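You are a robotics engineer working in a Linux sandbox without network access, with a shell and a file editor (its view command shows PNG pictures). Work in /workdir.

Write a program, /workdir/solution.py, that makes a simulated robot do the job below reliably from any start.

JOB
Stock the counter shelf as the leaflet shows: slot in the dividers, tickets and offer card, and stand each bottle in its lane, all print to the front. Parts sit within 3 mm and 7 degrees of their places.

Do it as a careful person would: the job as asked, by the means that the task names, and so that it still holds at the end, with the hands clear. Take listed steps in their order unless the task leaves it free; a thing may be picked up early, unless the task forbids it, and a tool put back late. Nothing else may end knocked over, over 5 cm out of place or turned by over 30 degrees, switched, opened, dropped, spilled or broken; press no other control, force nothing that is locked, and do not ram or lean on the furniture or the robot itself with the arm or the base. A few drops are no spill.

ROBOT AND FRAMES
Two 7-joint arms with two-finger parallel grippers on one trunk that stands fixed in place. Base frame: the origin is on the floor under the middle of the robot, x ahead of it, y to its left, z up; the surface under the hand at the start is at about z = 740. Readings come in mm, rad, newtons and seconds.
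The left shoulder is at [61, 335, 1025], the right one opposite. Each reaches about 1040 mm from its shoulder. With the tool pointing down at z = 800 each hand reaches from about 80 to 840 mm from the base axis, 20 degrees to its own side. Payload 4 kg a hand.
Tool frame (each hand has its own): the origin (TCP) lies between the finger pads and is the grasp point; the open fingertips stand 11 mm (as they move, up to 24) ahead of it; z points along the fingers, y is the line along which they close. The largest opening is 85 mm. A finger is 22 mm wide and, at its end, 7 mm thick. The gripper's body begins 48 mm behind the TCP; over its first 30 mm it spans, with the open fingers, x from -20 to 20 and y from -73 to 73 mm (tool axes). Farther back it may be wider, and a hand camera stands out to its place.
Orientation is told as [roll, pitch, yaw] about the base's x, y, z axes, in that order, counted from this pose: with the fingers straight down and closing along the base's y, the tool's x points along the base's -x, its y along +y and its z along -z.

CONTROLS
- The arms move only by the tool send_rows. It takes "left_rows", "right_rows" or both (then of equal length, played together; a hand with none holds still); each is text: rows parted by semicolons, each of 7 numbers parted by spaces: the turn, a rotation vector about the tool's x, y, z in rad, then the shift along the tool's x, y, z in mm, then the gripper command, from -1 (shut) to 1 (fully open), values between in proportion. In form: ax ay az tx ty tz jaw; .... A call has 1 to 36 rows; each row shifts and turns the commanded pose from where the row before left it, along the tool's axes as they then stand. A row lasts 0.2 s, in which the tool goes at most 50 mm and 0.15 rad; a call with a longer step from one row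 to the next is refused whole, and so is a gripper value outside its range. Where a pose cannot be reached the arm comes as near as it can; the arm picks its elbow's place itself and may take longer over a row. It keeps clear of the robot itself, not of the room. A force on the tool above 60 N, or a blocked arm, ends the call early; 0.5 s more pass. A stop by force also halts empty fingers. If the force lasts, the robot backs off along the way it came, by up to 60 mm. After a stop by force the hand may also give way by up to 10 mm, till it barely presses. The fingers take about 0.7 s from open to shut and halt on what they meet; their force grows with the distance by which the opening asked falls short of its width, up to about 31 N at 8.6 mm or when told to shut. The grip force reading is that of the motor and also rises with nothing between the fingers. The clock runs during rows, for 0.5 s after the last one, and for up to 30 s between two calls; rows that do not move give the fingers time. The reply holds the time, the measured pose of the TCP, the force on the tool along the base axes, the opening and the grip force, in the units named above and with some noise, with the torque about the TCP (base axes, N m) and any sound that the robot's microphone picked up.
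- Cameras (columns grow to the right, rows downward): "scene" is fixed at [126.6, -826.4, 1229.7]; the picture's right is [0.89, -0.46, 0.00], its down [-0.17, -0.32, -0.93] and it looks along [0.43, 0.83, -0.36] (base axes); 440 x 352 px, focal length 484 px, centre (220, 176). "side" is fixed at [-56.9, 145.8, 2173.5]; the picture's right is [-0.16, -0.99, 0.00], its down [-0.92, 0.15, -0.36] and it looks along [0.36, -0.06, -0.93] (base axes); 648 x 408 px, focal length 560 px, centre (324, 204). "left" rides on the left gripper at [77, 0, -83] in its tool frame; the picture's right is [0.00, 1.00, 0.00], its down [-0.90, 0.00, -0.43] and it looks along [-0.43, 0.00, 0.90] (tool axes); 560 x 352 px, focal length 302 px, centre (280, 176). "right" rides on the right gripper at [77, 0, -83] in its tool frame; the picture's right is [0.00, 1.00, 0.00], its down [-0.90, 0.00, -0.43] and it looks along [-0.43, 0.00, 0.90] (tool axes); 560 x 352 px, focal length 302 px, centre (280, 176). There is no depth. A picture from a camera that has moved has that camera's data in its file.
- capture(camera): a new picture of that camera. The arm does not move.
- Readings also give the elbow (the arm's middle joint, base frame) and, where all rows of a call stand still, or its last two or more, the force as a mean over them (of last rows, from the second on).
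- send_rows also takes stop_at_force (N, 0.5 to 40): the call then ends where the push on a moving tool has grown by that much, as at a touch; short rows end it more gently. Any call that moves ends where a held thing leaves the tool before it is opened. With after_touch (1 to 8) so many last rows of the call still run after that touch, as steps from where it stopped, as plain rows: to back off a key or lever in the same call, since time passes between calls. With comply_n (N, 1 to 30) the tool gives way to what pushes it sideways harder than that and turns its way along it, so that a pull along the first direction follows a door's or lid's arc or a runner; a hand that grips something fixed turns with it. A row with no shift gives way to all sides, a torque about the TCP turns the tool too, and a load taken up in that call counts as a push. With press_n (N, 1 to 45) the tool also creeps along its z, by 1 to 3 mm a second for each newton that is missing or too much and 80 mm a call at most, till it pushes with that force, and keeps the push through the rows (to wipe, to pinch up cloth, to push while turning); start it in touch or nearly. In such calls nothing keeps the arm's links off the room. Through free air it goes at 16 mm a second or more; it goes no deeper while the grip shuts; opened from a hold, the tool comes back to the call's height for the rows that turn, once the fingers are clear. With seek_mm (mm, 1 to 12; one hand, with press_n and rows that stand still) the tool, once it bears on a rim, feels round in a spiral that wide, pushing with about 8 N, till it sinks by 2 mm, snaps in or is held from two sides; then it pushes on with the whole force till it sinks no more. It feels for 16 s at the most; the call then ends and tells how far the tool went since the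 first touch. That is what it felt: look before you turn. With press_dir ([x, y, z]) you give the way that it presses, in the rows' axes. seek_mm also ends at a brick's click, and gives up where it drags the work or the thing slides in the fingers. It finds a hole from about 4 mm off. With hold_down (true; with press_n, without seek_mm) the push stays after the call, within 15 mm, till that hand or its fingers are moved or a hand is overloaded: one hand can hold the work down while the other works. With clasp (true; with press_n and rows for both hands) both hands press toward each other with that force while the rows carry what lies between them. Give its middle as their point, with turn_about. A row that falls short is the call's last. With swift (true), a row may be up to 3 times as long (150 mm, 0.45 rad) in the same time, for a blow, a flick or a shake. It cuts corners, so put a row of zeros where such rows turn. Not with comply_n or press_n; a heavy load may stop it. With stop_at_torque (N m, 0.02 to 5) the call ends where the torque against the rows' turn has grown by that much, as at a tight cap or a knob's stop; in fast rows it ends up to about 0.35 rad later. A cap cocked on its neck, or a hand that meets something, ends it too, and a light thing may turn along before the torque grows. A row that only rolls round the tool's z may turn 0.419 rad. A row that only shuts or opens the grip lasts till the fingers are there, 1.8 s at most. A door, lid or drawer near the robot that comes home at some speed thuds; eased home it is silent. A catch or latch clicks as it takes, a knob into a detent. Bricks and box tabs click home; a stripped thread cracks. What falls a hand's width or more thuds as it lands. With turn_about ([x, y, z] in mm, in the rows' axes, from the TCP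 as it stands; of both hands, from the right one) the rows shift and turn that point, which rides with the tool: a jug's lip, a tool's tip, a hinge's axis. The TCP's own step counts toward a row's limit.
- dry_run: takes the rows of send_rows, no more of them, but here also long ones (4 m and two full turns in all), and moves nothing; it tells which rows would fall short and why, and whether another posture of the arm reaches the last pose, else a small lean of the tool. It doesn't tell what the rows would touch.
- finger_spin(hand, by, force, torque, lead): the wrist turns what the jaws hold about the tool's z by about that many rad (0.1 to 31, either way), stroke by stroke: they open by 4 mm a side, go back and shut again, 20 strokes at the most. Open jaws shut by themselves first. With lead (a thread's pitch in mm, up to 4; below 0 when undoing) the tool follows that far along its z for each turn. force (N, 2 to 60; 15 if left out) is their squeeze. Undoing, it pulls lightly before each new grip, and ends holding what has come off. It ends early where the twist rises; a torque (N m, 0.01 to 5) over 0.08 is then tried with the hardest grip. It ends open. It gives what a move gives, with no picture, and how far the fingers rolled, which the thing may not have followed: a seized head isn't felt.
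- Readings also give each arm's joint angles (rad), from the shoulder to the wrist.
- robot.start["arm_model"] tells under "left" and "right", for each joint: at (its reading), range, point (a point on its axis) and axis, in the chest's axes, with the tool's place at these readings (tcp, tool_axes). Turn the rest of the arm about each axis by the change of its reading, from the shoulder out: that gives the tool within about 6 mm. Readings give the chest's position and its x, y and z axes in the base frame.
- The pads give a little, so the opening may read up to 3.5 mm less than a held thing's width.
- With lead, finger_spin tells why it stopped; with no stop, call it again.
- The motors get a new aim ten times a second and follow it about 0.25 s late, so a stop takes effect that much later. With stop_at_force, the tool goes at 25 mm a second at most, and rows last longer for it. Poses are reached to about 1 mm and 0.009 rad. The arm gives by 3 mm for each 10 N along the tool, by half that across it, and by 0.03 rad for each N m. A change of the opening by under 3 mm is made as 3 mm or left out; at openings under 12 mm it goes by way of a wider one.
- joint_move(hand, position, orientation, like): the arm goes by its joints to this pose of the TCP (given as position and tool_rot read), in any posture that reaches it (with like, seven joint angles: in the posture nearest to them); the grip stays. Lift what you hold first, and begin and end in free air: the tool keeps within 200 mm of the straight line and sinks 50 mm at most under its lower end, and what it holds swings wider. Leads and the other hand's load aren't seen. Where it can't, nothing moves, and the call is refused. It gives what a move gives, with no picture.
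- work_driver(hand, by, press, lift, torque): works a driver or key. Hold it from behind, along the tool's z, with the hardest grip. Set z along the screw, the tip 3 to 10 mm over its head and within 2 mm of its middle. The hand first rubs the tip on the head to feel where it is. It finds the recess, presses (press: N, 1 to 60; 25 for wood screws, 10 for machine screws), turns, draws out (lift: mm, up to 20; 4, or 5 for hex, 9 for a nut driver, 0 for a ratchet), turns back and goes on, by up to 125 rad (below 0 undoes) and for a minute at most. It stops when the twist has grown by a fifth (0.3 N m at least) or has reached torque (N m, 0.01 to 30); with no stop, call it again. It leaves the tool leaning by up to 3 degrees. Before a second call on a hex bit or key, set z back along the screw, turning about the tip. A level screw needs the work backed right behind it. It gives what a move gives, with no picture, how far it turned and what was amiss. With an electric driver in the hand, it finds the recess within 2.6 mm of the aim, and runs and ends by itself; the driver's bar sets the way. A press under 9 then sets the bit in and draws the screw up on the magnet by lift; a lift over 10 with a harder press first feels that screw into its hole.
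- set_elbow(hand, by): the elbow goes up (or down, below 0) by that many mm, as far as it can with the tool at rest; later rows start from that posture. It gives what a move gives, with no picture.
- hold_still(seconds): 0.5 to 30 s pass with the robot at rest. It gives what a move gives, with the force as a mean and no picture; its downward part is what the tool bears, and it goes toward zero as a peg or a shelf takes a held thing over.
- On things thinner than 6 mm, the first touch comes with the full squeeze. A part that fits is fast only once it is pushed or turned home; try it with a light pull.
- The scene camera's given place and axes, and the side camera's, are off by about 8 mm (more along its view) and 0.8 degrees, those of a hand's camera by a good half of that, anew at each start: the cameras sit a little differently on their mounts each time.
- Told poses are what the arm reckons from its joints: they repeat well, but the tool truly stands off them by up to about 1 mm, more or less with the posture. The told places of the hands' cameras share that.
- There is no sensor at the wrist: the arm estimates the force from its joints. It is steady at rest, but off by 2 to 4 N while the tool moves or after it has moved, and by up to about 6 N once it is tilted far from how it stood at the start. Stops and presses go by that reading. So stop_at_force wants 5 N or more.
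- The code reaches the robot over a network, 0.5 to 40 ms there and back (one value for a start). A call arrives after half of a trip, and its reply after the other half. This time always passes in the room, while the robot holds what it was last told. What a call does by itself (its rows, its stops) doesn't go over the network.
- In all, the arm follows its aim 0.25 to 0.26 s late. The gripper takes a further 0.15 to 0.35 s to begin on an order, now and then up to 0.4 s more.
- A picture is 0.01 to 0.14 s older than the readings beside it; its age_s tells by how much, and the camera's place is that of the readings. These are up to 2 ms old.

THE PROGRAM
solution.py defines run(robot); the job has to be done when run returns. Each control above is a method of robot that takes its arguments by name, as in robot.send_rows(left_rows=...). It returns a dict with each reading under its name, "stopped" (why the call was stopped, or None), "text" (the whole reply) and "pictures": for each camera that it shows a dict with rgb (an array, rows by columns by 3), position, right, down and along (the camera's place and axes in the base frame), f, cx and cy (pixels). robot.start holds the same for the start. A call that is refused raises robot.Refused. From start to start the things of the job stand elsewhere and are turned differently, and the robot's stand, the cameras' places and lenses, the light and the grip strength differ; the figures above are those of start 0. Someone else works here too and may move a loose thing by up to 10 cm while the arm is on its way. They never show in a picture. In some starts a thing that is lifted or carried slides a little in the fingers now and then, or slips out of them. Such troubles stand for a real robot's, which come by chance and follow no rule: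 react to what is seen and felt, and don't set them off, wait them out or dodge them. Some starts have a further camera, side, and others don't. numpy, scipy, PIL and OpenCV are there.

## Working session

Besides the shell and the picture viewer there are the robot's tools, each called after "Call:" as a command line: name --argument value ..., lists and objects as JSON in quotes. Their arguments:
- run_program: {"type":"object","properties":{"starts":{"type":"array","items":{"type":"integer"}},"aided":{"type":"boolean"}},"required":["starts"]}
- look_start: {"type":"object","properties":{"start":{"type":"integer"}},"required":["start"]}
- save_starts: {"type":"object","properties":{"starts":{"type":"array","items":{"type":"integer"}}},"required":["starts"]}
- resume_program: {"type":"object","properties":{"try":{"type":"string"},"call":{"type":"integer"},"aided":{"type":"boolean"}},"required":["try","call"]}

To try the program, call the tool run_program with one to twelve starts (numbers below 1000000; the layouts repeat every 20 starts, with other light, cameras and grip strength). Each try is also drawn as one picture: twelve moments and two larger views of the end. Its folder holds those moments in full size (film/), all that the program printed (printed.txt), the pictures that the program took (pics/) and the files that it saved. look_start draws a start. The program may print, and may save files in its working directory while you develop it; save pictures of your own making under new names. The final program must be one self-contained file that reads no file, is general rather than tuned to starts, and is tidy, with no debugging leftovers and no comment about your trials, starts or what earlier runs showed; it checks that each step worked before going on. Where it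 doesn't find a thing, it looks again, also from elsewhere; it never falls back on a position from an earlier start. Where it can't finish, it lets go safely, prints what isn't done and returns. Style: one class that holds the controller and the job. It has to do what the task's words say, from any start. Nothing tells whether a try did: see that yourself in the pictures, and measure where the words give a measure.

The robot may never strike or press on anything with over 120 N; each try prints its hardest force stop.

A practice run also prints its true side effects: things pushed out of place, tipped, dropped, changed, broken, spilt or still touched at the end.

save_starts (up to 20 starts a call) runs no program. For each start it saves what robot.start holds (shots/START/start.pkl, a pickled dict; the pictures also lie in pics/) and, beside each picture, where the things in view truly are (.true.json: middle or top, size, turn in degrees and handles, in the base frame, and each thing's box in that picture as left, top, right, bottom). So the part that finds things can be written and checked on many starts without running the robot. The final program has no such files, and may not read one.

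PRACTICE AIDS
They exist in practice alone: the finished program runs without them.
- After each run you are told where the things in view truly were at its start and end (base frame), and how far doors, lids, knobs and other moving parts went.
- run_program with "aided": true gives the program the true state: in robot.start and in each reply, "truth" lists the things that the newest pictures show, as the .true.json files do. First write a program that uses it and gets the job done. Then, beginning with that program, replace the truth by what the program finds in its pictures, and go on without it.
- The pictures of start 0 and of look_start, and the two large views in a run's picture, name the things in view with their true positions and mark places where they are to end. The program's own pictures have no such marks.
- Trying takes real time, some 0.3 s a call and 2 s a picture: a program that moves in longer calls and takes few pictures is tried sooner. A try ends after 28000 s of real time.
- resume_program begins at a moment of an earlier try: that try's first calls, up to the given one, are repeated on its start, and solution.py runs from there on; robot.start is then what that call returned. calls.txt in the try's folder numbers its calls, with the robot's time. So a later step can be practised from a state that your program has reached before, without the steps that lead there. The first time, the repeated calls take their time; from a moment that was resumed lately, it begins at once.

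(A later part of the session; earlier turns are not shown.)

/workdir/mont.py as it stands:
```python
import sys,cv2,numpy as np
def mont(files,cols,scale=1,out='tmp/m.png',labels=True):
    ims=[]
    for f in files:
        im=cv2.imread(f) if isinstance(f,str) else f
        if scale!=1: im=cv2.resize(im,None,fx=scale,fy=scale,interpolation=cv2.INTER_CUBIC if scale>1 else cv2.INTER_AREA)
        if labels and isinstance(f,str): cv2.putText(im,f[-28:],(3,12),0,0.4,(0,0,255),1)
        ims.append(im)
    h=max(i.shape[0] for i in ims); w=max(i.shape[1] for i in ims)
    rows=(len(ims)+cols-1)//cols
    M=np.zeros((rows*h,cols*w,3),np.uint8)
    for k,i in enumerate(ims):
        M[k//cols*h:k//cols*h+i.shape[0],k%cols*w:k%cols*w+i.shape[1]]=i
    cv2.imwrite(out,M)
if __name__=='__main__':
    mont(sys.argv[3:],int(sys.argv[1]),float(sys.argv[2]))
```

```bash
cd /workdir && cat src/b_see.py
```

```text
    # ---------------------------------------------------------------- models and pictures

    def add(self, name, kind, solids, colour=None):
        """A thing that is not yet found. Its pose counts from its base: a thing, a hand or None."""
        thing = Record(name=name, kind=kind, colour=colour, solids=solids, pose=None, base=None,
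                       spots=surface_spots(solids, 300, self.rng), placed=False)
        self.things.append(thing)
        return thing

    def where(self, thing):
        return thing.pose if thing.base is None else self.where(thing.base) @ thing.pose

    def attach(self, thing, base):
        pose = self.where(thing)
        thing.base, thing.pose = base, pose if base is None else inv(self.where(base)) @ pose

    def found(self):
        return [thing for thing in self.things if thing.pose is not None]

    def look(self, hand):
        return self.make_view(hand, self.robot.capture(camera=hand.name)["pictures"][hand.name])

    def make_view(self, hand, picture):
        pose = np.eye(4)
        pose[:3, :3] = Rotation.from_matrix(np.array([picture[k] for k in ("right", "down", "along")]).T).as_matrix()
        pose[:3, 3] = picture["position"]
        view = Record(pose=pose, mount=hand.mount, f=picture["f"], centre=np.array([picture["cx"], picture["cy"]]) - .5,
                      rgb=np.asarray(picture["rgb"], np.float32) * hand.gain)
        view.hidden = self.cover(view, hand_solids(hand.opening), hand.pose, 9)
        return view

    @staticmethod
    def pixels(view, points):
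        """Where points in the camera's frame lie in its picture."""
        return points[..., :2] / np.maximum(points[..., 2:], 1) * view.f + view.centre

    def seen_from(self, view, pose):
        return inv(view.pose @ view.mount.pose) @ pose

    def cover(self, view, solids, pose, margin=1):
        """The mask of the pixels that these solids cover."""
        mask = np.zeros(view.rgb.shape[:2], np.uint8)
        for part in solids:
            points = apply(self.seen_from(view, pose), part.points)
            if points[:, 2].mean() > 20:
                cv2.fillConvexPoly(mask, cv2.convexHull(self.pixels(view, points).round().astype(np.int32)), 1)
        return cv2.dilate(mask, np.ones((margin, margin), np.uint8)) > 0

    def trace(self, view, pixels):
        """Inverse depth (0 for none) and colour of the models at bundles of pixels, shaped (n, k, 2)."""
        flat = ((pixels - view.centre) / view.f).astype(np.float32)
        rays, low, high = np.dstack([flat, np.ones_like(flat[..., 0])]), flat.min(1), flat.max(1)
        nearness, colour = np.zeros(rays.shape[:2]), np.zeros(rays.shape)
        for thing in self.found():
            pose, up = self.seen_from(view, self.where(thing)), self.where(thing)[2, :3]
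            for part in thing.solids:
                corners = apply(pose, part.points)
                corners = corners[:, :2] / np.maximum(corners[:, 2:], 1)
                near = np.flatnonzero(((high > corners.min(0)) & (low < corners.max(0))).all(1))
                planes = part.planes @ inv(pose) if len(near) else np.zeros((0, 4))
                front = planes[:, 3] > 0
                if not front.any():
                    continue
                slopes = (-planes[:, :3] / planes[:, 3:]).astype(np.float32)
                entries = rays[near] @ slopes[front].T
                entry = entries.min(2)
                i, k = np.nonzero(entry > np.maximum(nearness[near], (rays[near] @ slopes[~front].T).max(2)))
                light = .6 + .4 * np.maximum(part.planes[front, :3] @ up, 0)
                nearness[near[i], k] = entry[i, k]
                colour[near[i], k] = light[entries[i, k].argmin(1), None] * part.colour
        return nearness, colour

    def colours_at(self, view, thing, points):
        """The picture's colours at those of the thing's surface points that can be seen."""
        points = apply(self.seen_from(view, self.where(thing)), np.array(points, float))
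        pixels = self.pixels(view, points)
        keep = (abs(pixels - view.centre) < view.centre - 1).all(1)
        keep &= self.trace(view, pixels[:, None])[0][:, 0] * (points[:, 2] - 1.5) < 1
        cells = tuple(pixels[keep].round().astype(int).T[::-1])
        return view.rgb[cells][~view.hidden[cells]]

    # ---------------------------------------------------------------- finding things by colour

    def search(self, thing, views, guesses, spread):
        """The poses near the guesses where the thing's colours fit best, the best first, with their scores."""
        colours, group = np.unique(thing.spots[:, 6:], axis=0, return_inverse=True)
        maps = []
        for view in views:
            hidden = view.hidden.copy()
            for other in self.found():
                if other is not thing and other.kind in (thing.kind, "bottle"):
                    hidden |= self.cover(view, other.solids, self.where(other))
            rgb = cv2.GaussianBlur(view.rgb, (0, 0), .8)
            layers = [np.where(hidden, -1, likeness(rgb, colour)) for colour in colours]
            maps.append(np.pad(np.float32(layers), ((0, 0), (1, 1), (1, 1)), constant_values=-1))

        def score(poses, count):
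            spots, total, seen = np.float32(thing.spots[:count]), 0, 0
            members = np.float32(group.ravel()[:count, None] == np.arange(len(colours)))
            for view, layers in zip(views, maps):
                relative = np.float32(self.seen_from(view, poses))
                points = apply(relative, spots[:, :3])
                facing = (spots[:, 3:6] @ relative[:, :3, :3].transpose(0, 2, 1) * points).sum(2) < -.25 * points[..., 2]
                column, row = np.clip(self.pixels(view, points) + 1.5, 0, np.array(layers.shape[:0:-1]) - 1).astype(int).T
                values = layers[group.ravel()[:count], row.T, column.T]
                counts = facing & (values >= 0)
                total, seen = total + values * counts @ members, seen + counts @ members
            agreement = np.log(.03 + total / (seen + 1e-6))
            return np.exp(((agreement * seen).sum(1) - .2 * count) / (seen.sum(1) + .07 * count))

        poses = guesses
        for count, keep in ((24, 2000), (120, 24)):
            scores = np.concatenate([score(poses[k:k + 10000], count) for k in range(0, len(poses), 10000)])
            poses = poses[np.argsort(-scores)[:keep]]
        for size in (1, 1, .7, .5, .4, .3, .2):
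            steps = self.rng.normal(size=(len(poses), 24, 6)) * spread * size
            steps[:, :2] = 0
            steps[:, 1, 5] = np.pi
            trials = poses[:, None] @ frame(steps[..., :3], steps[..., 3:])
            scores = score(trials.reshape(-1, 4, 4), 300).reshape(len(poses), -1)
            order = np.argsort(-scores.max(1))[:max(6, len(poses) * 3 // 4)]
            poses, scores = trials[order, scores[order].argmax(1)], scores[order].max(1)
        return poses, scores

    # ---------------------------------------------------------------- measuring things by their edges

    def outline(self, view, thing, margin):
        """Points on the thing's visible edges in the camera's frame, and the edges' normals in the picture."""
        pose = self.seen_from(view, self.where(thing))
        ends = []
        for part in thing.solids:
            one, two = (part.planes @ inv(pose)[:, 3] > 0)[part.faces.T]
            ends.append(part.points[part.edges[(one != two) | (one & two & part.sharp)]])
        ends = apply(pose, np.concatenate(ends))
        lengths = norm(ends[:, 1] - ends[:, 0], axis=1) * view.f / np.maximum(ends[..., 2].mean(1), 80)
        marks = np.arange(1, lengths.sum(), max(3, lengths.sum() / 2500))
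        k = np.searchsorted(lengths.cumsum(), marks)
        along = ends[k, 1] - ends[k, 0]
        points = ends[k, 1] - along * ((lengths.cumsum()[k] - marks) / lengths[k])[:, None]
        pixels = self.pixels(view, points)
        normals = unit(self.pixels(view, points + .01 * along) - pixels)[:, ::-1] * (1, -1)
        keep = (points[:, 2] > 30) & (abs(pixels - view.centre) < view.centre - margin).all(1)
        keep[keep] = ~view.hidden[tuple(pixels[keep].round().astype(int).T[::-1])]
        keep[keep] = self.trace(view, pixels[keep, None])[0][:, 0] * (points[keep, 2] - .6) < 1
        return points[keep], normals[keep]

    def match(self, view, thing, scale):
        """Slides the colour profile that is expected across each edge over the picture, up to 3 * scale pixels.

        Returns the edge points, their normals, the shifts that fit best and their weights.
        """
        points, normals = self.outline(view, thing, 4 * scale + 2)
        if len(points) == 0:
            return points, normals, np.zeros(0), np.zeros(0)
        across = self.pixels(view, points)[:, None] + normals[:, None] * (np.arange(28) - 13.5)[:, None] * scale / 2
        rgb = cv2.GaussianBlur(view.rgb, (0, 0), .6 * scale) if scale > 1 else view.rgb
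        beside = normals[:, None, ::-1] * (scale, -scale)
        seen = np.mean([cv2.remap(rgb, np.float32(across + k * beside), None, cv2.INTER_CUBIC, borderMode=cv2.BORDER_REPLICATE)
                        for k in (-1, 0, 1)], axis=0)
        nearness, expected = self.trace(view, across[:, 6:-6])
        behind = np.repeat(np.stack([seen[:, 2:6].mean(1), seen[:, -6:-2].mean(1)], 1), 8, axis=1)
        expected = np.where(nearness[..., None] > 0, expected, behind)
        telling = (abs(expected[:, 7] - expected[:, 8]).max(1) > 18) & (nearness[:, 7:9].max(1) > 0)
        wanted = gaussian_filter1d(np.diff(expected[telling], axis=1), 1.6, axis=1)
        slopes = gaussian_filter1d(np.diff(seen[telling], axis=1), .75, axis=1)
        windows = np.lib.stride_tricks.sliding_window_view(slopes, 15, axis=1)
        focus = np.exp(-.5 * (np.arange(-7, 8) / 4.4) ** 2)
        power = np.einsum("nkc,k->n", wanted ** 2, focus)[:, None]
        contrast = np.einsum("nsck,k->ns", windows ** 2, focus)
        fits = np.einsum("nsck,nkc,k->ns", windows, wanted, focus) / np.sqrt(power * (contrast + .05 * power + 6))
        rows, best = np.arange(len(fits)), fits[:, 1:-1].argmax(1) + 1
        before, peak, after = (fits[rows, best + k] for k in (-1, 0, 1))
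        shifts = (best - 6 + .5 * (before - after) / np.minimum(before - 2 * peak + after, -1e-3)) * scale / 2
        weights = np.clip((peak - .55) / .35, 0, 1) * (peak >= np.maximum(before, after))
        return points[telling], normals[telling], shifts, weights

    def fit(self, views, things, free, scales=(3, 2, 1, 1)):
        """Adjusts the free poses (of things, views or camera mounts, each with its uncertainty) to the edges.

        Returns, for each view, how many edge points are met and how many were looked for.
        """
        stiffness = np.concatenate([spread for _, spread in free]) ** -2.
        moved = np.zeros(len(stiffness))
        for scale in scales:
            found = []
            for (number, view), thing in product(enumerate(views), things):
                points, normals, shifts, weights = self.match(view, thing, scale)
                pulls = np.c_[normals, -(normals * points[:, :2]).sum(1) / points[:, 2]] * view.f / points[:, 2:]
                slopes = np.zeros((len(points), len(free), 6))
                for k, (block, _) in enumerate(free):
                    if block is view or block is view.mount:
                        slopes[:, k] = -np.c_[pulls, np.cross(points, pulls)]
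                    elif block is thing or block is thing.base:
                        back = inv(self.seen_from(view, self.where(block)))
                        turned = pulls @ back[:3, :3].T
                        slopes[:, k] = np.c_[turned, np.cross(apply(back, points), turned)]
                found.append((slopes.reshape(len(points), len(moved)), shifts, weights, np.full(len(points), number)))
            slopes, shifts, weights, numbers = map(np.concatenate, zip(*found))
            step = np.zeros(len(moved))
            for width in (3, 2, 1.5, 1, .7, .5, .5):
                trust = weights / (1 + ((slopes @ step - shifts) / (width * scale)) ** 2) / scale ** 2
                step = np.linalg.solve(slopes.T * trust @ slopes + np.diag(stiffness),
                                       slopes.T @ (trust * shifts) - stiffness * moved)
            moved += step
            for (block, _), change in zip(free, step.reshape(-1, 6)):
                block.pose = block.pose @ frame(change[:3], change[3:])
        met = (weights > 0) & (abs(slopes @ step - shifts) < 1)
        return np.bincount(numbers, met, len(views)), np.bincount(numbers, minlength=len(views))
```

```bash
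cd /workdir && cat src/c_move.py
```

```text
    # ---------------------------------------------------------------- moving

    def read(self, reply):
        for hand in self.hands:
            turn = Rotation.from_euler("xyz", reply[hand.name + "_tool_rot"]).as_rotvec()
            hand.pose = frame(reply[hand.name + "_position"], turn) @ DOWN
            hand.opening = float(np.clip(reply[hand.name + "_grip_width"], 0, 85))

    @staticmethod
    def rows(hand, poses):
        steps = inv(np.concatenate([[hand.pose], poses[:-1]])) @ poses
        return [" ".join(f"{value:.5f}" for value in (*turn_of(step), *step[:3, 3], hand.jaw)) for step in steps]

    def play(self, hand, poses, **guard):
        """Moves the tool through the poses, one a row. Returns why it was stopped, if it was."""
        rows = self.rows(hand, np.array(poses))
        for k in range(0, len(rows), 36):
            reply = self.robot.send_rows(**{hand.name + "_rows": ";".join(rows[k:k + 36])}, **guard)
            self.read(reply)
            if reply["stopped"]:
                return reply["stopped"]
        return None

    def move(self, hand, poses):
        stopped = self.play(hand, [*poses, poses[-1]])
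        if stopped:
            raise RuntimeError(f"the {hand.name} hand was stopped: {stopped}")
        distance, angle = apart(hand.pose, poses[-1])
        if distance > 6 or angle > .06:
            raise RuntimeError(f"the {hand.name} hand fell short by {distance:.0f} mm")

    def shift(self, hand, goal, step=20):
        self.move(hand, between(hand.pose, goal, step))

    def line_up(self, hand, goal):
        """A short straight move, corrected by the measured pose."""
        for _ in range(3):
            distance, angle = apart(hand.pose, goal)
            if distance < .4 and angle < .004:
                return
            self.shift(hand, goal)

    def set_jaws(self, hand, opening):
        if hand.jaw != opening / 42.5 - 1:
            hand.jaw = opening / 42.5 - 1
            self.play(hand, [hand.pose])

    def reachable(self, hand, poses):
        """Asks the robot whether the arm can follow the poses."""
        chosen = np.unique(np.linspace(0, len(poses) - 1, 30).round().astype(int))
        try:
            reply = self.robot.dry_run(**{hand.name + "_rows": ";".join(self.rows(hand, poses[chosen]))})
        except self.robot.Refused:
            return False
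        return "would fall short" not in reply["text"]

    # ---------------------------------------------------------------- planning

    @staticmethod
    def strain(hand, poses):
        """How near the arm, elbow up, is to a limit at each pose (1 is at it), and the angle of its last joint."""
        tool = poses[:, :3, 2]
        wrist = poses[:, :3, 3] - WRIST * tool - hand.shoulder
        reach, line = norm(wrist, axis=1), unit(wrist)
        hinge = unit(np.cross(UP, line))
        out = unit(np.cross(line, hinge) + .25 * hand.side * hinge)
        along = (reach ** 2 + UPPER_ARM ** 2 - FOREARM ** 2) / (2 * reach)
        fore = unit(wrist - along[:, None] * line - np.sqrt(np.maximum(UPPER_ARM ** 2 - along ** 2, 0))[:, None] * out)
        x, y, z = np.einsum("ni,nik->kn", fore, poses[:, :3, :3])
        bend, twist = np.arccos(np.clip(z, -1, 1)), np.arctan2(y, x)
        roll = np.arccos(np.clip((unit(np.cross(fore, tool)) * np.cross(out, line)).sum(1), -1, 1))
        return np.max([(reach - 560) / 172, (340 - reach) / 80, (abs(twist) - 1.6) / 1.4, (bend - 1.5) / .52, (.7 - bend) / .5,
                       (roll - 1.6) / 1.1, (180 - wrist[:, 0]) / 120, 0 * reach], axis=0), twist

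    def relief(self, margin, floor, without=None):
        """A height map, in cells of 2 mm, of what stands on the table, grown by the margin."""
        heights = np.full((1000, 600), self.table + floor, np.float32)
        loose = [thing for thing in self.found() if thing is not without and all(thing is not hand.load for hand in self.hands)]
        solids = [apply(self.where(thing), part.points) for thing in loose for part in thing.solids]
        for points in sorted(solids, key=lambda points: points[:, 2].max()):
            cells = (points[:, :2] / 2 + (0, 500)).round().astype(np.int32)
            cv2.fillConvexPoly(heights, cv2.convexHull(cells), max(points[:, 2].max(), self.table + floor))
        return cv2.dilate(heights, cv2.getStructuringElement(cv2.MORPH_ELLIPSE, (margin | 1, margin | 1))) + margin / 2

    @staticmethod
    def clear(heights, poses, points):
        points = apply(poses, points)
        column, row = np.moveaxis(np.clip(points[..., :2] / 2 + (.5, 500.5), 0, (599, 999)).astype(int), -1, 0)
        return (points[..., 2] > heights[row, column]).all()

    def body(self, opening, load=None, held=None):
        """Points on the hand, and on the load that it holds at the pose held, in the tool's frame."""
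        key = round(opening)
        if key not in self.skins:
            solids = hand_solids(key)
            self.skins[key] = np.concatenate([skin(solids[:2], 22), skin(solids[2:], 9)])
        if load is None:
            return self.skins[key]
        if load.kind not in self.skins:
            self.skins[load.kind] = skin(load.solids, 10)
        return np.concatenate([self.skins[key], apply(held, self.skins[load.kind])])

    def routes(self, hand, start, goal, points, without=None):
        """Yields free ways from start to goal, short and low ones first; on some the tool turns at a stop between."""
        floor = 40 if self.shelf.pose is not None else 190
        tight, wide = self.relief(2, floor, without), self.relief(18, floor - 5, without)
        ends = np.array([start[:3, 3], goal[:3, 3]])
        top = ends[:, 2].max()
        stops = self.rng.uniform((260, -520, top), (600, 520, top + 190), (240, 3))
        stops[::2, 2] = top
        stops[1::6, :2], stops[3::6, :2] = ends[:, :2]
        ways = [[start, goal]]
        for height in top + np.array([0, 40, 90, 150]):
            ways.append([start, *(raised(pose, height - pose[2, 3]) for pose in (start, goal)), goal])
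        for stop in stops:
            first, last = (raised(pose, (stop[2] - pose[2, 3]) * (self.rng.random() < .6)) for pose in (start, goal))
            ways.append([start, first, *(frame(stop - pose[:3, 3]) @ pose for pose in (start, goal)), last, goal])
        ways.sort(key=lambda way: 30 * len(way) + norm(np.diff([pose[:3, 3] for pose in way], axis=0) * (1, 1, 2), axis=1).sum())
        limit = max(1, self.strain(hand, start[None])[0][0] + .05)
        for way, long_way in product(ways, (False, True)):
            legs = [(one, two) for one, two in zip(way, way[1:]) if not np.allclose(one, two, atol=.001)] or [(start, goal)]
            poses = np.concatenate([between(*leg, 24, long_way) for leg in legs])
            strain, twist = self.strain(hand, np.concatenate([[start], poses]))
            if strain.max() > limit or abs(np.diff(twist)).max() > 1:
                continue
            near = norm(poses[:, None, :2, 3] - ends[:, :2], axis=2).min(1) < 60
            away = norm(poses[:, :3, 3] - ends[0], axis=1) > 8
            if self.clear(wide, poses[~near], points) and self.clear(tight, poses[near & away], points):
                yield np.concatenate([between(*leg, 44, long_way) for leg in legs])

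    def travel(self, hand, goal):
        """Takes the hand, with what it holds, to the goal. The other hand makes room first."""
        if self.active not in (None, hand.name):
            self.park(*(other for other in self.hands if other is not hand))
        self.active = hand.name
        distance, angle = apart(hand.pose, goal)
        if distance < 10 and angle < .2:
            return self.shift(hand, goal)
        points = self.body(hand.opening, hand.load, hand.load and hand.load.pose)
        for poses in islice(self.routes(hand, hand.pose, goal, points), 6):
            if self.reachable(hand, poses):
                return self.move(hand, poses)
        raise RuntimeError(f"the {hand.name} hand finds no free way")

    def park(self, hand):
        self.active = None
        self.travel(hand, frame((330, 520 * hand.side, self.table + 320), 100 * DEG * hand.side * UP) @ DOWN)
        self.active = None

    def view_from(self, hand, point, distance, heading=None, lean=0.):
        """Takes a picture of the point from this far, with the tool turned about the vertical much as asked."""
        leans = [(0, 0, 0)] + [(size * np.cos(a), size * np.sin(a), 0) for size in (.3, .6) for a in np.arange(8) * np.pi / 4]
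        turns = frame(turn=np.outer(np.arange(24) * 15 * DEG, UP)) @ DOWN
        poses = (frame(turn=leans)[:, None] @ turns).reshape(-1, 4, 4)
        poses[:, :3, 3] = point - poses[:, :3, :3] @ (CAMERA + distance * SIGHT)
        wanted = hand.pose[:3, 1] if heading is None else np.array([-np.sin(heading), np.cos(heading), 0])
        strain = self.strain(hand, poses)[0]
        costs = (2 * strain ** 3 + (.3 if heading is None else 1.5) * (1 - poses[:, :3, 1] @ wanted)
                 + 1.5 * abs(np.arccos(np.clip(-poses[:, 2, 2], -1, 1)) - lean) + 3 * np.maximum(poses[:, 2, :3] @ SIGHT + .8, 0))
        heights = self.relief(18, 60 if self.shelf.pose is not None else 200)
        points = self.body(hand.opening, hand.load, hand.load and hand.load.pose)
        usable = (poses[k] for k in np.argsort(costs) if strain[k] < .85 and self.clear(heights, poses[k], points))
        goal = next(usable, None)
        if goal is None:
            raise RuntimeError(f"the {hand.name} hand has no place to look from")
        self.travel(hand, goal)
        return self.look(hand)

    def choices(self, part, source, goal):
        """Yields hands and grips, the easiest first, that can take the part at source and hold it at goal."""
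        kind, (poses, costs) = KINDS[part.kind], grips(part.kind)
        options = []
        for hand in self.hands:
            ends = [end @ poses for end in (source, goal)]
            strain = np.max([self.strain(hand, raised(end, by))[0] for end in ends for by in (0, kind.hover)], axis=0)
            fits = strain < .9
            for end in ends:
                fits &= (abs(end[:, 2, 1]) < .13) & ((end[:, 2, 3] > self.table + 80) | (end[:, 2, 2] < -.8))
            change = .1 * (self.active not in (None, hand.name))
            options += [(costs[k] + strain[k] ** 3 + change, hand, poses[k]) for k in np.flatnonzero(fits)]
        points = self.body(kind.gap)
        low, high = self.relief(2, 0, part), self.relief(8, 40, part)
        for _, hand, grip in sorted(options, key=lambda option: option[0]):
            column = np.array([raised(end @ grip, by) for end in (source, goal) for by in (0, 20, 45)])
            if self.clear(low, column, points) and self.clear(high, column, points[points[:, 2] < -40]):
                yield hand, grip

    def plan(self, part, goal):
        """A hand and a grip with which the part can be carried to the goal, or None."""
        source, kind = self.where(part), KINDS[part.kind]
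        for hand, grip in islice(self.choices(part, source, goal), 8):
            start, end = self.lifted(part, source) @ grip, raised(goal @ grip, kind.hover)
            if apart(start, end)[0] < 30 or any(True for _ in self.routes(hand, start, end, self.body(kind.gap - 14, part, inv(grip)), part)):
                return hand, grip
        return None

    def lifted(self, part, pose):
        """The part's pose once it is lifted clear of rims, slots and dividers."""
        return raised(pose, 50 if abs(pose[2, 2]) < .5 else max(KINDS[part.kind].hover, 50))
```

```bash
cd /workdir && cat src/d_job.py
```

```text
    # ---------------------------------------------------------------- knowing where things are

    def family(self, thing):
        return [thing] + [other for other in self.found() if other.base is thing]

    def measure(self, thing, views, spread, scales=(3, 2, 1, 1)):
        """Fits the thing, with what it carries, to the views. A poor fit leaves its pose as it was."""
        before = thing.pose
        met, tried = (counts.sum() for counts in self.fit(views, self.family(thing), [(thing, spread)], scales))
        if met < max(.45 * tried, 8 if thing.kind in PLATES else 40):
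            thing.pose = before
            return False
        return True

    def detect(self, thing, views, guesses, spread):
        """Looks for the thing near the guesses, which are poses in the base frame."""
        before, thing.pose = thing.pose, None
        carried = [(other, other.pose) for other in self.found() if other.base is thing]
        for other, _ in carried:
            other.pose = None
        poses, scores = self.search(thing, views, guesses, spread)
        for other, pose in carried:
            other.pose = pose
        for pose in poses[scores > .15][:3]:
            thing.pose = pose if thing.base is None else inv(self.where(thing.base)) @ pose
            if self.measure(thing, views, spread + (1, 1, 1, 0, 0, 0), (4, 3, 2, 1, 1)):
                return True
        thing.pose = before
        return False

    def scatter(self, posture, centre=(520, 0), size=(330, 650), turn=np.pi, count=80000):
        """Guesses for a thing that rests on the table in this posture."""
        places = np.c_[centre + self.rng.uniform(-1, 1, (count, 2)) * size, np.full(count, self.table)]
        return frame(places, np.outer(self.rng.uniform(-turn, turn, count), UP)) @ posture

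    def detect_bottle(self, bottle, views, **region):
        """Looks for a bottle that stands or lies on the table, the tray or the basket."""
        bottle.base = None
        for posture in (frame((CAP + 4) * UP), frame(20.5 * UP, (0, np.pi / 2, 0))):
            if self.detect(bottle, views, self.scatter(posture, **region), resting(posture, 8, .15, 1.5)):
                self.read_label(bottle, views)
                return True
        return False

    def read_label(self, bottle, views):
        """Turns the bottle's model round if the label with the dark bands is on its other side."""
        votes = 0
        for view, side in product(views, (-1, 1)):
            band, middle = (self.colours_at(view, bottle, [(side * (depth - y * y / 150), y, z - CAP)
                                                           for y in range(-12, 13, 3) for z in heights])
                            for depth, heights in ((16.8, (84, 88, 92)), (16.3, (52, 58, 64, 70))))
            if min(len(band), len(middle)) > 8:
                eye = inv(self.seen_from(view, self.where(bottle)))[:3, 3] + (0, 0, CAP - 80)
                ratio = np.percentile(band.sum(1), 35) / np.percentile(middle.sum(1), 65)
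                votes += side * np.clip(ratio - .65, -.2, .2) * max(side * eye[0], 0) / (eye @ eye)
        if votes < 0:
            bottle.pose = bottle.pose @ frame(turn=np.pi * UP)
        return votes < 0

    def find_again(self, thing, hand):
        """Looks from farther off, and from other sides, for a thing that is not where it was."""
        last = self.where(thing)
        posture = frame(turn=turn_of(last))
        for attempt in range(4):
            view = self.view_from(hand, last[:3, 3], 400, None if attempt == 0 else attempt * hand.side)
            region = dict(centre=last[:2, 3], size=130 + 70 * attempt)
            if thing.kind == "bottle":
                found = self.detect_bottle(thing, [view], **region)
            else:
                found = self.detect(thing, [view], self.scatter(posture, turn=.7, **region), resting(posture, 8, .1))
            if found:
                return
        raise RuntimeError(f"the {thing.name} is nowhere to be seen")

    def follow(self, thing, hand, view):
        """Measures a resting thing anew. Returns whether it was in the view; if not, it is found from elsewhere."""
        if self.measure(thing, [view], resting(self.where(thing), 3, .1 if thing.kind == "bottle" else .02, .7, .003)):
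            return True
        self.find_again(thing, hand)
        return False

    def follow_part(self, part, hand, view):
        if part.base is not None and not self.follow(part.base, hand, view):
            return False
        if part.kind == "bottle":
            return self.follow(part, hand, view) and not self.read_label(part, [view])
        if not self.measure(part, [view], np.array([.5, 1.5, 2, .02, .01, .005]), (2, 1, 1)):
            raise RuntimeError(f"the {part.name} is not in its slot")
        return True

    def follow_load(self, hand, view):
        """Measures how the part sits in the fingers."""
        part = hand.load
        spread = np.array([1.5, 1.5, 3, .03, .03, .1] if part.kind == "bottle" else [.4, 1, 2.5, .03, .003, .003])
        if not self.measure(part, [view], spread):
            steps = self.rng.normal(size=(20000, 6)) * spread * 4
            if not self.detect(part, [view], self.where(part) @ frame(steps[:, :3], steps[:, 3:]), spread):
                raise RuntimeError(f"the {part.name} is not in the hand")

    def survey(self):
        """Finds the shelf and the rack, calibrates the hand cameras on them, and finds the parts."""
        views = []
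        for hand in self.hands:
            hand.gain, own = np.float32(1), []
            for x, y, distance, heading, lean in ((480, 320, 440, 45, 0), (500, 300, 420, 150, 0), (470, 60, 400, 170, 0),
                                                  (470, 20, 400, 95, .3), (470, 0, 400, 15, 0)):
                own.append(self.view_from(hand, (x, y * hand.side, self.table), distance, heading * DEG * hand.side, lean))
            self.balance(hand, own)
            views += own
        middle = views[2:5] + views[7:]
        for thing in (self.shelf, self.rack):
            poses, _ = self.search(thing, middle[1::2], self.scatter(np.eye(4), size=(330, 300)), resting(np.eye(4), 8, .12))
            thing.pose = poses[0]
        self.stock_rack()
        things = [self.shelf] + self.family(self.rack)
        free = [(hand.mount, np.array([4, 4, 6, .009, .009, .009])) for hand in self.hands]
        free += [(thing, resting(thing.pose, 8, .1, 1., .001)) for thing in (self.shelf, self.rack)]
        free += [(view, np.array([.4, .4, .4, .0008, .0008, .0008])) for view in views]
        met, tried = self.fit(views, things, free, (4, 3, 2, 1, 1))
        if (met < .4 * tried - 30).any():
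            raise RuntimeError("the pictures of the shelf and the rack do not agree")
        self.table = self.shelf.pose[2, 3]
        self.read_rack(views)
        for number, colour in enumerate(LANES * 2):
            bottle = self.add(f"{colour} bottle {number}", "bottle", bottle_solids(*PRODUCTS[colour]), colour)
            self.detect_bottle(bottle, views[:2] + views[5:7])

    def balance(self, hand, views):
        """Sets the camera's colour gains so that the table top, the commonest light colour on it, looks as in TOP."""
        points = np.array(list(product(range(350, 720, 8), range(-500, 500, 8), [self.table])))
        colours = []
        for view in views:
            pixels = self.pixels(view, apply(self.seen_from(view, np.eye(4)), points))
            colours.append(view.rgb[tuple(pixels[(abs(pixels - view.centre) < view.centre - 1).all(1)].astype(int).T[::-1])])
        colours = np.concatenate(colours)
        top = np.median(colours[colours.sum(1) > np.median(colours.sum(1))], axis=0)
        for _ in range(4):
            top = np.median(colours[likeness(colours, top / .8) > .6], axis=0)
        hand.gain = np.float32(TOP / top)
        for view in views:
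            view.rgb *= hand.gain

    def stock_rack(self):
        for kind, slots in SLOTS.items():
            for number, slot in enumerate(slots):
                part = self.add(f"{kind} {number}", kind, plate_solids(kind, LIME if kind == "card" else CLEAR))
                part.base, part.pose = self.rack, frame((*slot, FLOOR + KINDS[kind].drop))

    def read_rack(self, views):
        """Tells the tickets apart by the colour of their borders."""
        tickets = [thing for thing in self.things if thing.kind == "ticket"]
        rim = [(x, y, z) for y in range(-24, 25, 3) for x, z in ((0, PINCH), (-1.2, PINCH - 1.5), (1.2, PINCH - 3), (1.2, PINCH - 8))]
        colours = [np.concatenate([self.colours_at(view, ticket, rim) for view in views]) for ticket in tickets]
        scores = [[likeness(seen, np.array(PRODUCTS[name][0]) * .85).mean() for name in LANES] for seen in colours]
        for k, lane in zip(*linear_sum_assignment(np.log(np.array(scores) + .01), maximize=True)):
            ticket = tickets[k]
            ticket.colour, ticket.name = LANES[lane], f"{LANES[lane]} {ticket.name}"
            ticket.solids = plate_solids("ticket", PRODUCTS[ticket.colour][0])
            ticket.spots = surface_spots(ticket.solids, 300, self.rng)

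    # ---------------------------------------------------------------- handling parts

    def pick(self, hand, part, grip):
        """Lines up over the part until it is seen to stay put, grips it and lifts it."""
        self.set_jaws(hand, KINDS[part.kind].gap)
        for _ in range(4):
            target = self.where(part) @ grip
            self.travel(hand, raised(target, 45))
            if not self.follow_part(part, hand, self.look(hand)):
                raise RuntimeError(f"the {part.name} is not as it was")
            if apart(target, self.where(part) @ grip)[0] < 2.5:
                break
        source = self.where(part)
        self.line_up(hand, raised(source @ grip, 28))
        if self.play(hand, between(hand.pose, source @ grip, 8), stop_at_force=9):
            self.shift(hand, raised(hand.pose, 40))
            raise RuntimeError(f"the fingers met something at the {part.name}")
        self.line_up(hand, source @ grip)
        self.set_jaws(hand, 0)
        if not KINDS[part.kind].gap - 20 < hand.opening < KINDS[part.kind].gap - 10:
            self.let_go(hand, KINDS[part.kind].gap)
            raise RuntimeError(f"the fingers missed the {part.name}")
        hand.load, part.base, part.pose, part.placed = part, hand, inv(grip), False
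        if part.kind == "bottle" and source[2, 2] > .9 and source[2, 3] < self.table + CAP + 6:
            self.spare.append(source[:3, 3])
        self.shift(hand, self.lifted(part, source) @ grip)

    def let_go(self, hand, opening, base=None):
        if hand.load is not None:
            self.attach(hand.load, base)
            hand.load = None
        self.set_jaws(hand, opening)
        self.shift(hand, raised(hand.pose, 45))

    def put(self, hand, base, place):
        """Carries the held part over its place, measures both, lowers it till it bears, and lets go."""
        part, kind = hand.load, KINDS[hand.load.kind]

        def target():
            return (place if base is None else self.where(base) @ place) @ inv(part.pose)

        for _ in range(6):
            before = target()
            self.travel(hand, raised(before, kind.hover))
            view = self.look(hand)
            self.follow_load(hand, view)
            if base is not None and not self.follow(base, hand, view):
                continue
            if apart(before, target())[0] > 3 or apart(before, target())[1] > .05:
                continue
            self.line_up(hand, raised(target(), kind.depth + 6))
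            self.play(hand, [raised(target(), by) for by in (*range(kind.depth + 2, 4, -4), *np.arange(4, -7, -1.5))], stop_at_force=6)
            short = hand.pose[2, 3] - target()[2, 3]
            if short < min(kind.depth - 4, 9):
                self.let_go(hand, kind.gap, base)
                part.pose = place
                return
            self.shift(hand, raised(target(), kind.hover))
        raise RuntimeError(f"the {part.name} does not go into its place")

    def transfer(self, part, base, place):
        """Moves the part to a place; a bottle that one grip can't take there is stood somewhere between."""
        goal = self.where(base) @ place
        choice = self.plan(part, goal)
        if choice is None and part.kind == "bottle":
            source = self.where(part)
            own = source[:3, 3] if source[2, 2] > .5 else source[:3, 3] - 60 * source[:3, 2] + (CAP - 16.5) * UP
            for spot, turn in product([own] + self.spare, np.arange(12) * 150 * DEG):
                stand = frame(spot, turn * UP)
                if self.clear(self.relief(8, -10, part), stand, self.body(40, part, np.eye(4))[len(self.body(40)):]) \
                        and any(True for _ in self.choices(part, stand, goal)):
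                    choice = self.plan(part, stand)
                    if choice:
                        base, place = None, stand
                        break
        if choice is None:
            raise RuntimeError(f"no grip takes the {part.name} to its place")
        hand, grip = choice
        self.pick(hand, part, grip)
        self.put(hand, base, place)
        return hand

    def inspect(self, part, place, hand):
        """Looks at a part on the shelf and notes whether it sits well within its tolerance."""
        for attempt in range(3):
            steep = hand.pose[2, 2] < -.85 and norm(hand.pose[:3, 3] - self.where(part)[:3, 3]) < 90
            view = self.look(hand) if steep and not attempt else self.view_from(hand, self.where(part)[:3, 3], 210)
            if self.follow_part(part, hand, view):
                break
        middle = frame((PINCH - KINDS[part.kind].drop) / 2 * UP)
        distance, angle = apart(part.pose @ middle, place @ middle)
        part.placed = part.base is self.shelf and distance < 2 and angle < 4 * DEG

    def stock(self, kind, colour, place):
        """Brings a part of this kind and colour to the place on the shelf, and checks it there."""
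        parts = [thing for thing in self.found() if thing.kind == kind and thing.colour == colour and not thing.placed]
        part = min(parts, key=lambda thing: norm(self.where(thing)[:2, 3] - (200, 0)))
        for _ in range(6):
            try:
                hand = self.transfer(part, self.shelf, place)
                if part.base is self.shelf:
                    self.inspect(part, place, hand)
                if part.placed:
                    return
            except RuntimeError as setback:
                print("Setback:", setback)
                if any(hand.load for hand in self.hands):
                    raise
        raise RuntimeError(f"the {part.name} is not in its place")

    def work(self):
        self.active = "right"
        self.survey()
        lanes = [((2 - lane) * PITCH, colour) for lane, colour in enumerate(LANES)]
        for y, _ in lanes[1:]:
            self.stock("divider", None, frame((0, y + PITCH / 2, FLOOR + KINDS["divider"].drop), np.pi / 2 * UP))
        for y, colour in lanes:
            self.stock("ticket", colour, frame((RAIL, y, FLOOR + KINDS["ticket"].drop)))
        for x, (y, colour) in product((ROW, -ROW), lanes):
            self.stock("bottle", colour, frame((x, y, FLOOR + CAP)))
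        self.stock("card", None, frame((POST, 0, 160 + KINDS["card"].drop)))
        for hand in self.hands:
            self.park(hand)


def run(robot):
    Stocker(robot).work()
```

```bash
cd /workdir && cat src/z_dev.py rp.py
```

```text
# ======== development only
import pickle, time, traceback, os
np.set_printoptions(precision=1,suppress=True,linewidth=200)
LOG=open('log.txt','w',buffering=1); T0=time.time(); ST=Record(t=0,truth=[],n=0,calls=0,reply=None,depth=0,last=None)
def log(*a): LOG.write('%4.0f c%d '%(ST.t,ST.calls)+' '.join(str(x) for x in a)+'\n')
def desc(p): return '%s y%.1f t%.1f'%(np.round(p[:3,3],1),np.degrees(np.arctan2(-p[0,1],p[1,1])),np.degrees(np.arccos(np.clip(p[2,2],-1,1))))
MID={'shelf':87,'bottle':75-CAP,'divider':-18,'ticket':-10,'card':-29}
def terr(s,t):
    if t.kind not in MID or t.pose is None: return ''
    p=s.where(t); c=apply(p,np.array([[0,0,MID[t.kind]]]))[0]
    T=[x for x in ST.truth if t.kind in x['name'].split()[-1]]
    if not T: return ''
    x=min(T,key=lambda x:norm(c-x['centre']))
    if norm(c-x['centre'])>40: return 'T?'
    return 'Terr %s %.0f tt%s'%(c-x['centre'],(np.degrees(np.arctan2(-p[0,1],p[1,1]))-x['yaw']-90+180)%360-180,x['tilt'])
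def overlay(e,v,things,z=2):
    im=cv2.resize(np.uint8(v.rgb.clip(0,255))[:,:,::-1],None,fx=z,fy=z,interpolation=cv2.INTER_CUBIC)
    for t in things:
        P,N,s,w=e.match(v,t,1)
        for u,ok in zip((e.pixels(v,P)+.5)*z-.5,(w>0)&(abs(s)<1)): cv2.circle(im,tuple(int(round(a)) for a in u),1,(0,255,0) if ok else (255,0,255),-1)
    return im
class Wrap:
    def __init__(s,r): s.r=r; s.start=r.start; s.Refused=r.Refused
    def __getattr__(s,name):
        def f(**k):
            r=getattr(s.r,name)(**k); ST.calls+=1
            if r.get('truth'): ST.truth=r['truth']
            if 't' in r: ST.t=r['t']; ST.reply=r
            if name=='dry_run':
                if 'short' in r['text'] or ST.calls<3: log('DRY',r['text'][:260].replace('\n',' | '))
            elif r.get('stopped'): log('  stopped:',r['stopped'][:90])
            snd=[x for x in r['text'].split('\n') if 'sound' in x or 'heard' in x]
            if snd: log('  SOUND',snd)
            return r
        return f
class Dev(Stocker):
    def look(s,hand):
        v=super().look(hand); ST.n+=1; v.n=ST.n; ST.last=v
        q=ST.reply[hand.name+'_joint angles']; st,tw=s.strain(hand,hand.pose[None])
        log(' look#%d'%v.n,hand.name,desc(hand.pose@DOWN),'w',hand.opening,'q567',np.round(q[4:],1),'model %.1f s%.2f'%(tw[0],st[0]))
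        os.makedirs('v',exist_ok=True)
        pickle.dump(dict(rgb=np.uint8((v.rgb/hand.gain).round().clip(0,255)),gain=hand.gain,pose=v.pose,mount=hand.mount.pose,f=v.f,centre=v.centre,hand=hand.name,tool=hand.pose,opening=hand.opening,truth=ST.truth,table=s.table,
            things=[(t.name,t.kind,t.colour,t.pose,t.base and t.base.name) for t in s.things]),open('v/%03d.pkl'%v.n,'wb'))
        return v
    def fit(s,views,things,free,scales=(3,2,1,1)):
        b=free[0][0].pose; r=super().fit(views,things,free,scales); t=free[0][0]; d=inv(b)@t.pose
        if len(free)>1: log('  calib',r,[(h.mount.pose[:3,3],turn_of(h.mount.pose)*1e3) for h in s.hands],desc(s.shelf.pose),terr(s,s.shelf),desc(s.rack.pose))
        else: log('  fit',t.name,'%d/%d'%(r[0].sum(),r[1].sum()),'d',d[:3,3],np.degrees(turn_of(d)),desc(s.where(t)) if len(views)>1 or t.base is None and norm(d[:3,3])>3 else '',terr(s,t))
        return r
    def search(s,t,*a):
        r=super().search(t,*a); log('  search',t.name,np.round(r[1][:3]*100),desc(r[0][0])); return r
    def pick(s,hand,part,grip):
        log('PICK',part.name,hand.name,desc(s.where(part)),'grip',desc(grip@DOWN)); super().pick(hand,part,grip); log('  held w',hand.opening,terr(s,part))
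    def let_go(s,hand,opening,base=None):
        p=hand.load
        if p: log('  release',desc(inv(s.where(base))@s.where(p) if base else s.where(p)),'F',ST.reply[hand.name+'_ft_force'],terr(s,p))
        super().let_go(hand,opening,base)
    def inspect(s,part,place,hand):
        super().inspect(part,place,hand); d=inv(place)@part.pose; log('INSPECT',part.name,part.placed,d[:3,3],np.degrees(turn_of(d)),'real %.0f'%(time.time()-T0))
    def read_label(s,b,v):
        r=super().read_label(b,v)
        if r: log('  label flipped',b.name,terr(s,b))
        return r
_print=print
def print(*a): log('PRINT',*a); _print(*a)
def run(robot):
    try: Dev(Wrap(robot)).work()
    except Exception: log(traceback.format_exc()); _print(traceback.format_exc()[-500:])
    log('END real %.0f'%(time.time()-T0))
"replay harness: e,v=replay(run,n)"
import pickle,time,sys,glob
exec(compile(''.join(open(f'src/{p}.py').read() for p in ['a_head','b_init','b_see','c_move','d_job']),'src','exec'))
from mont import mont
np.set_printoptions(precision=2,suppress=True,linewidth=170)
def desc(p): return '%s y%.1f t%.1f'%(np.round(p[:3,3],1),np.degrees(np.arctan2(-p[0,1],p[1,1])),np.degrees(np.arccos(np.clip(p[2,2],-1,1))))
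def data(run,n): return pickle.load(open(glob.glob(f'runs/{run}*')[0]+'/v/%03d.pkl'%n,'rb'))
def replay(run,n):
    class R: start=pickle.load(open('shots/11/start.pkl','rb')); Refused=KeyError
    e=Stocker(R()); d=data(run,n); e.table=d['table']; e.by={t.name:t for t in e.things+e.hands}
    for name,kind,col,pose,base in d['things']:
        if name not in e.by: e.by[name]=e.add(name,kind,bottle_solids(*PRODUCTS[col]) if kind=='bottle' else plate_solids(kind,PRODUCTS[col][0] if col else LIME if kind=='card' else CLEAR),col)
    for name,kind,col,pose,base in d['things']:
        t=e.by[name]; t.pose=pose; t.base=base and e.by[base]
        if base in SIDES: t.base.load=t
    return e,view(e,run,n)
def view(e,run,n,cal=None):
    d=data(run,n); c=data(run,cal) if cal else d; h=e.by[d['hand']]; h.pose=d['tool']; h.opening=d['opening']; h.mount.pose=c['mount']; h.gain=c['gain']; e.truth=d['truth']; e.hand=h
    v=Record(pose=d['pose'],mount=h.mount,f=d['f'],centre=d['centre'],rgb=np.float32(d['rgb'])*h.gain); v.hidden=e.cover(v,hand_solids(h.opening),h.pose,9); return v
def show(e,v,things=None,z=2,scale=1):
    im=cv2.resize(np.uint8(v.rgb.clip(0,255))[:,:,::-1],None,fx=z,fy=z,interpolation=cv2.INTER_CUBIC)
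    for t in (e.found() if things is None else things):
        P,N,s,w=e.match(v,t,scale)
        for u,ok in zip((e.pixels(v,P)+.5)*z-.5,(w>0)&(abs(s)<1)): cv2.circle(im,tuple(int(round(a)) for a in u),1 if z>2 else 0,(0,255,0) if ok else (255,0,255),-1)
    return im
def pics(run,ns,cols=2,z=1): mont([cv2.putText(cv2.resize(data(run,n)['rgb'][:,:,::-1],None,fx=z,fy=z),str(n),(4,16),0,.6,(0,0,255)) for n in ns],cols,1,'tmp/m.png')
```

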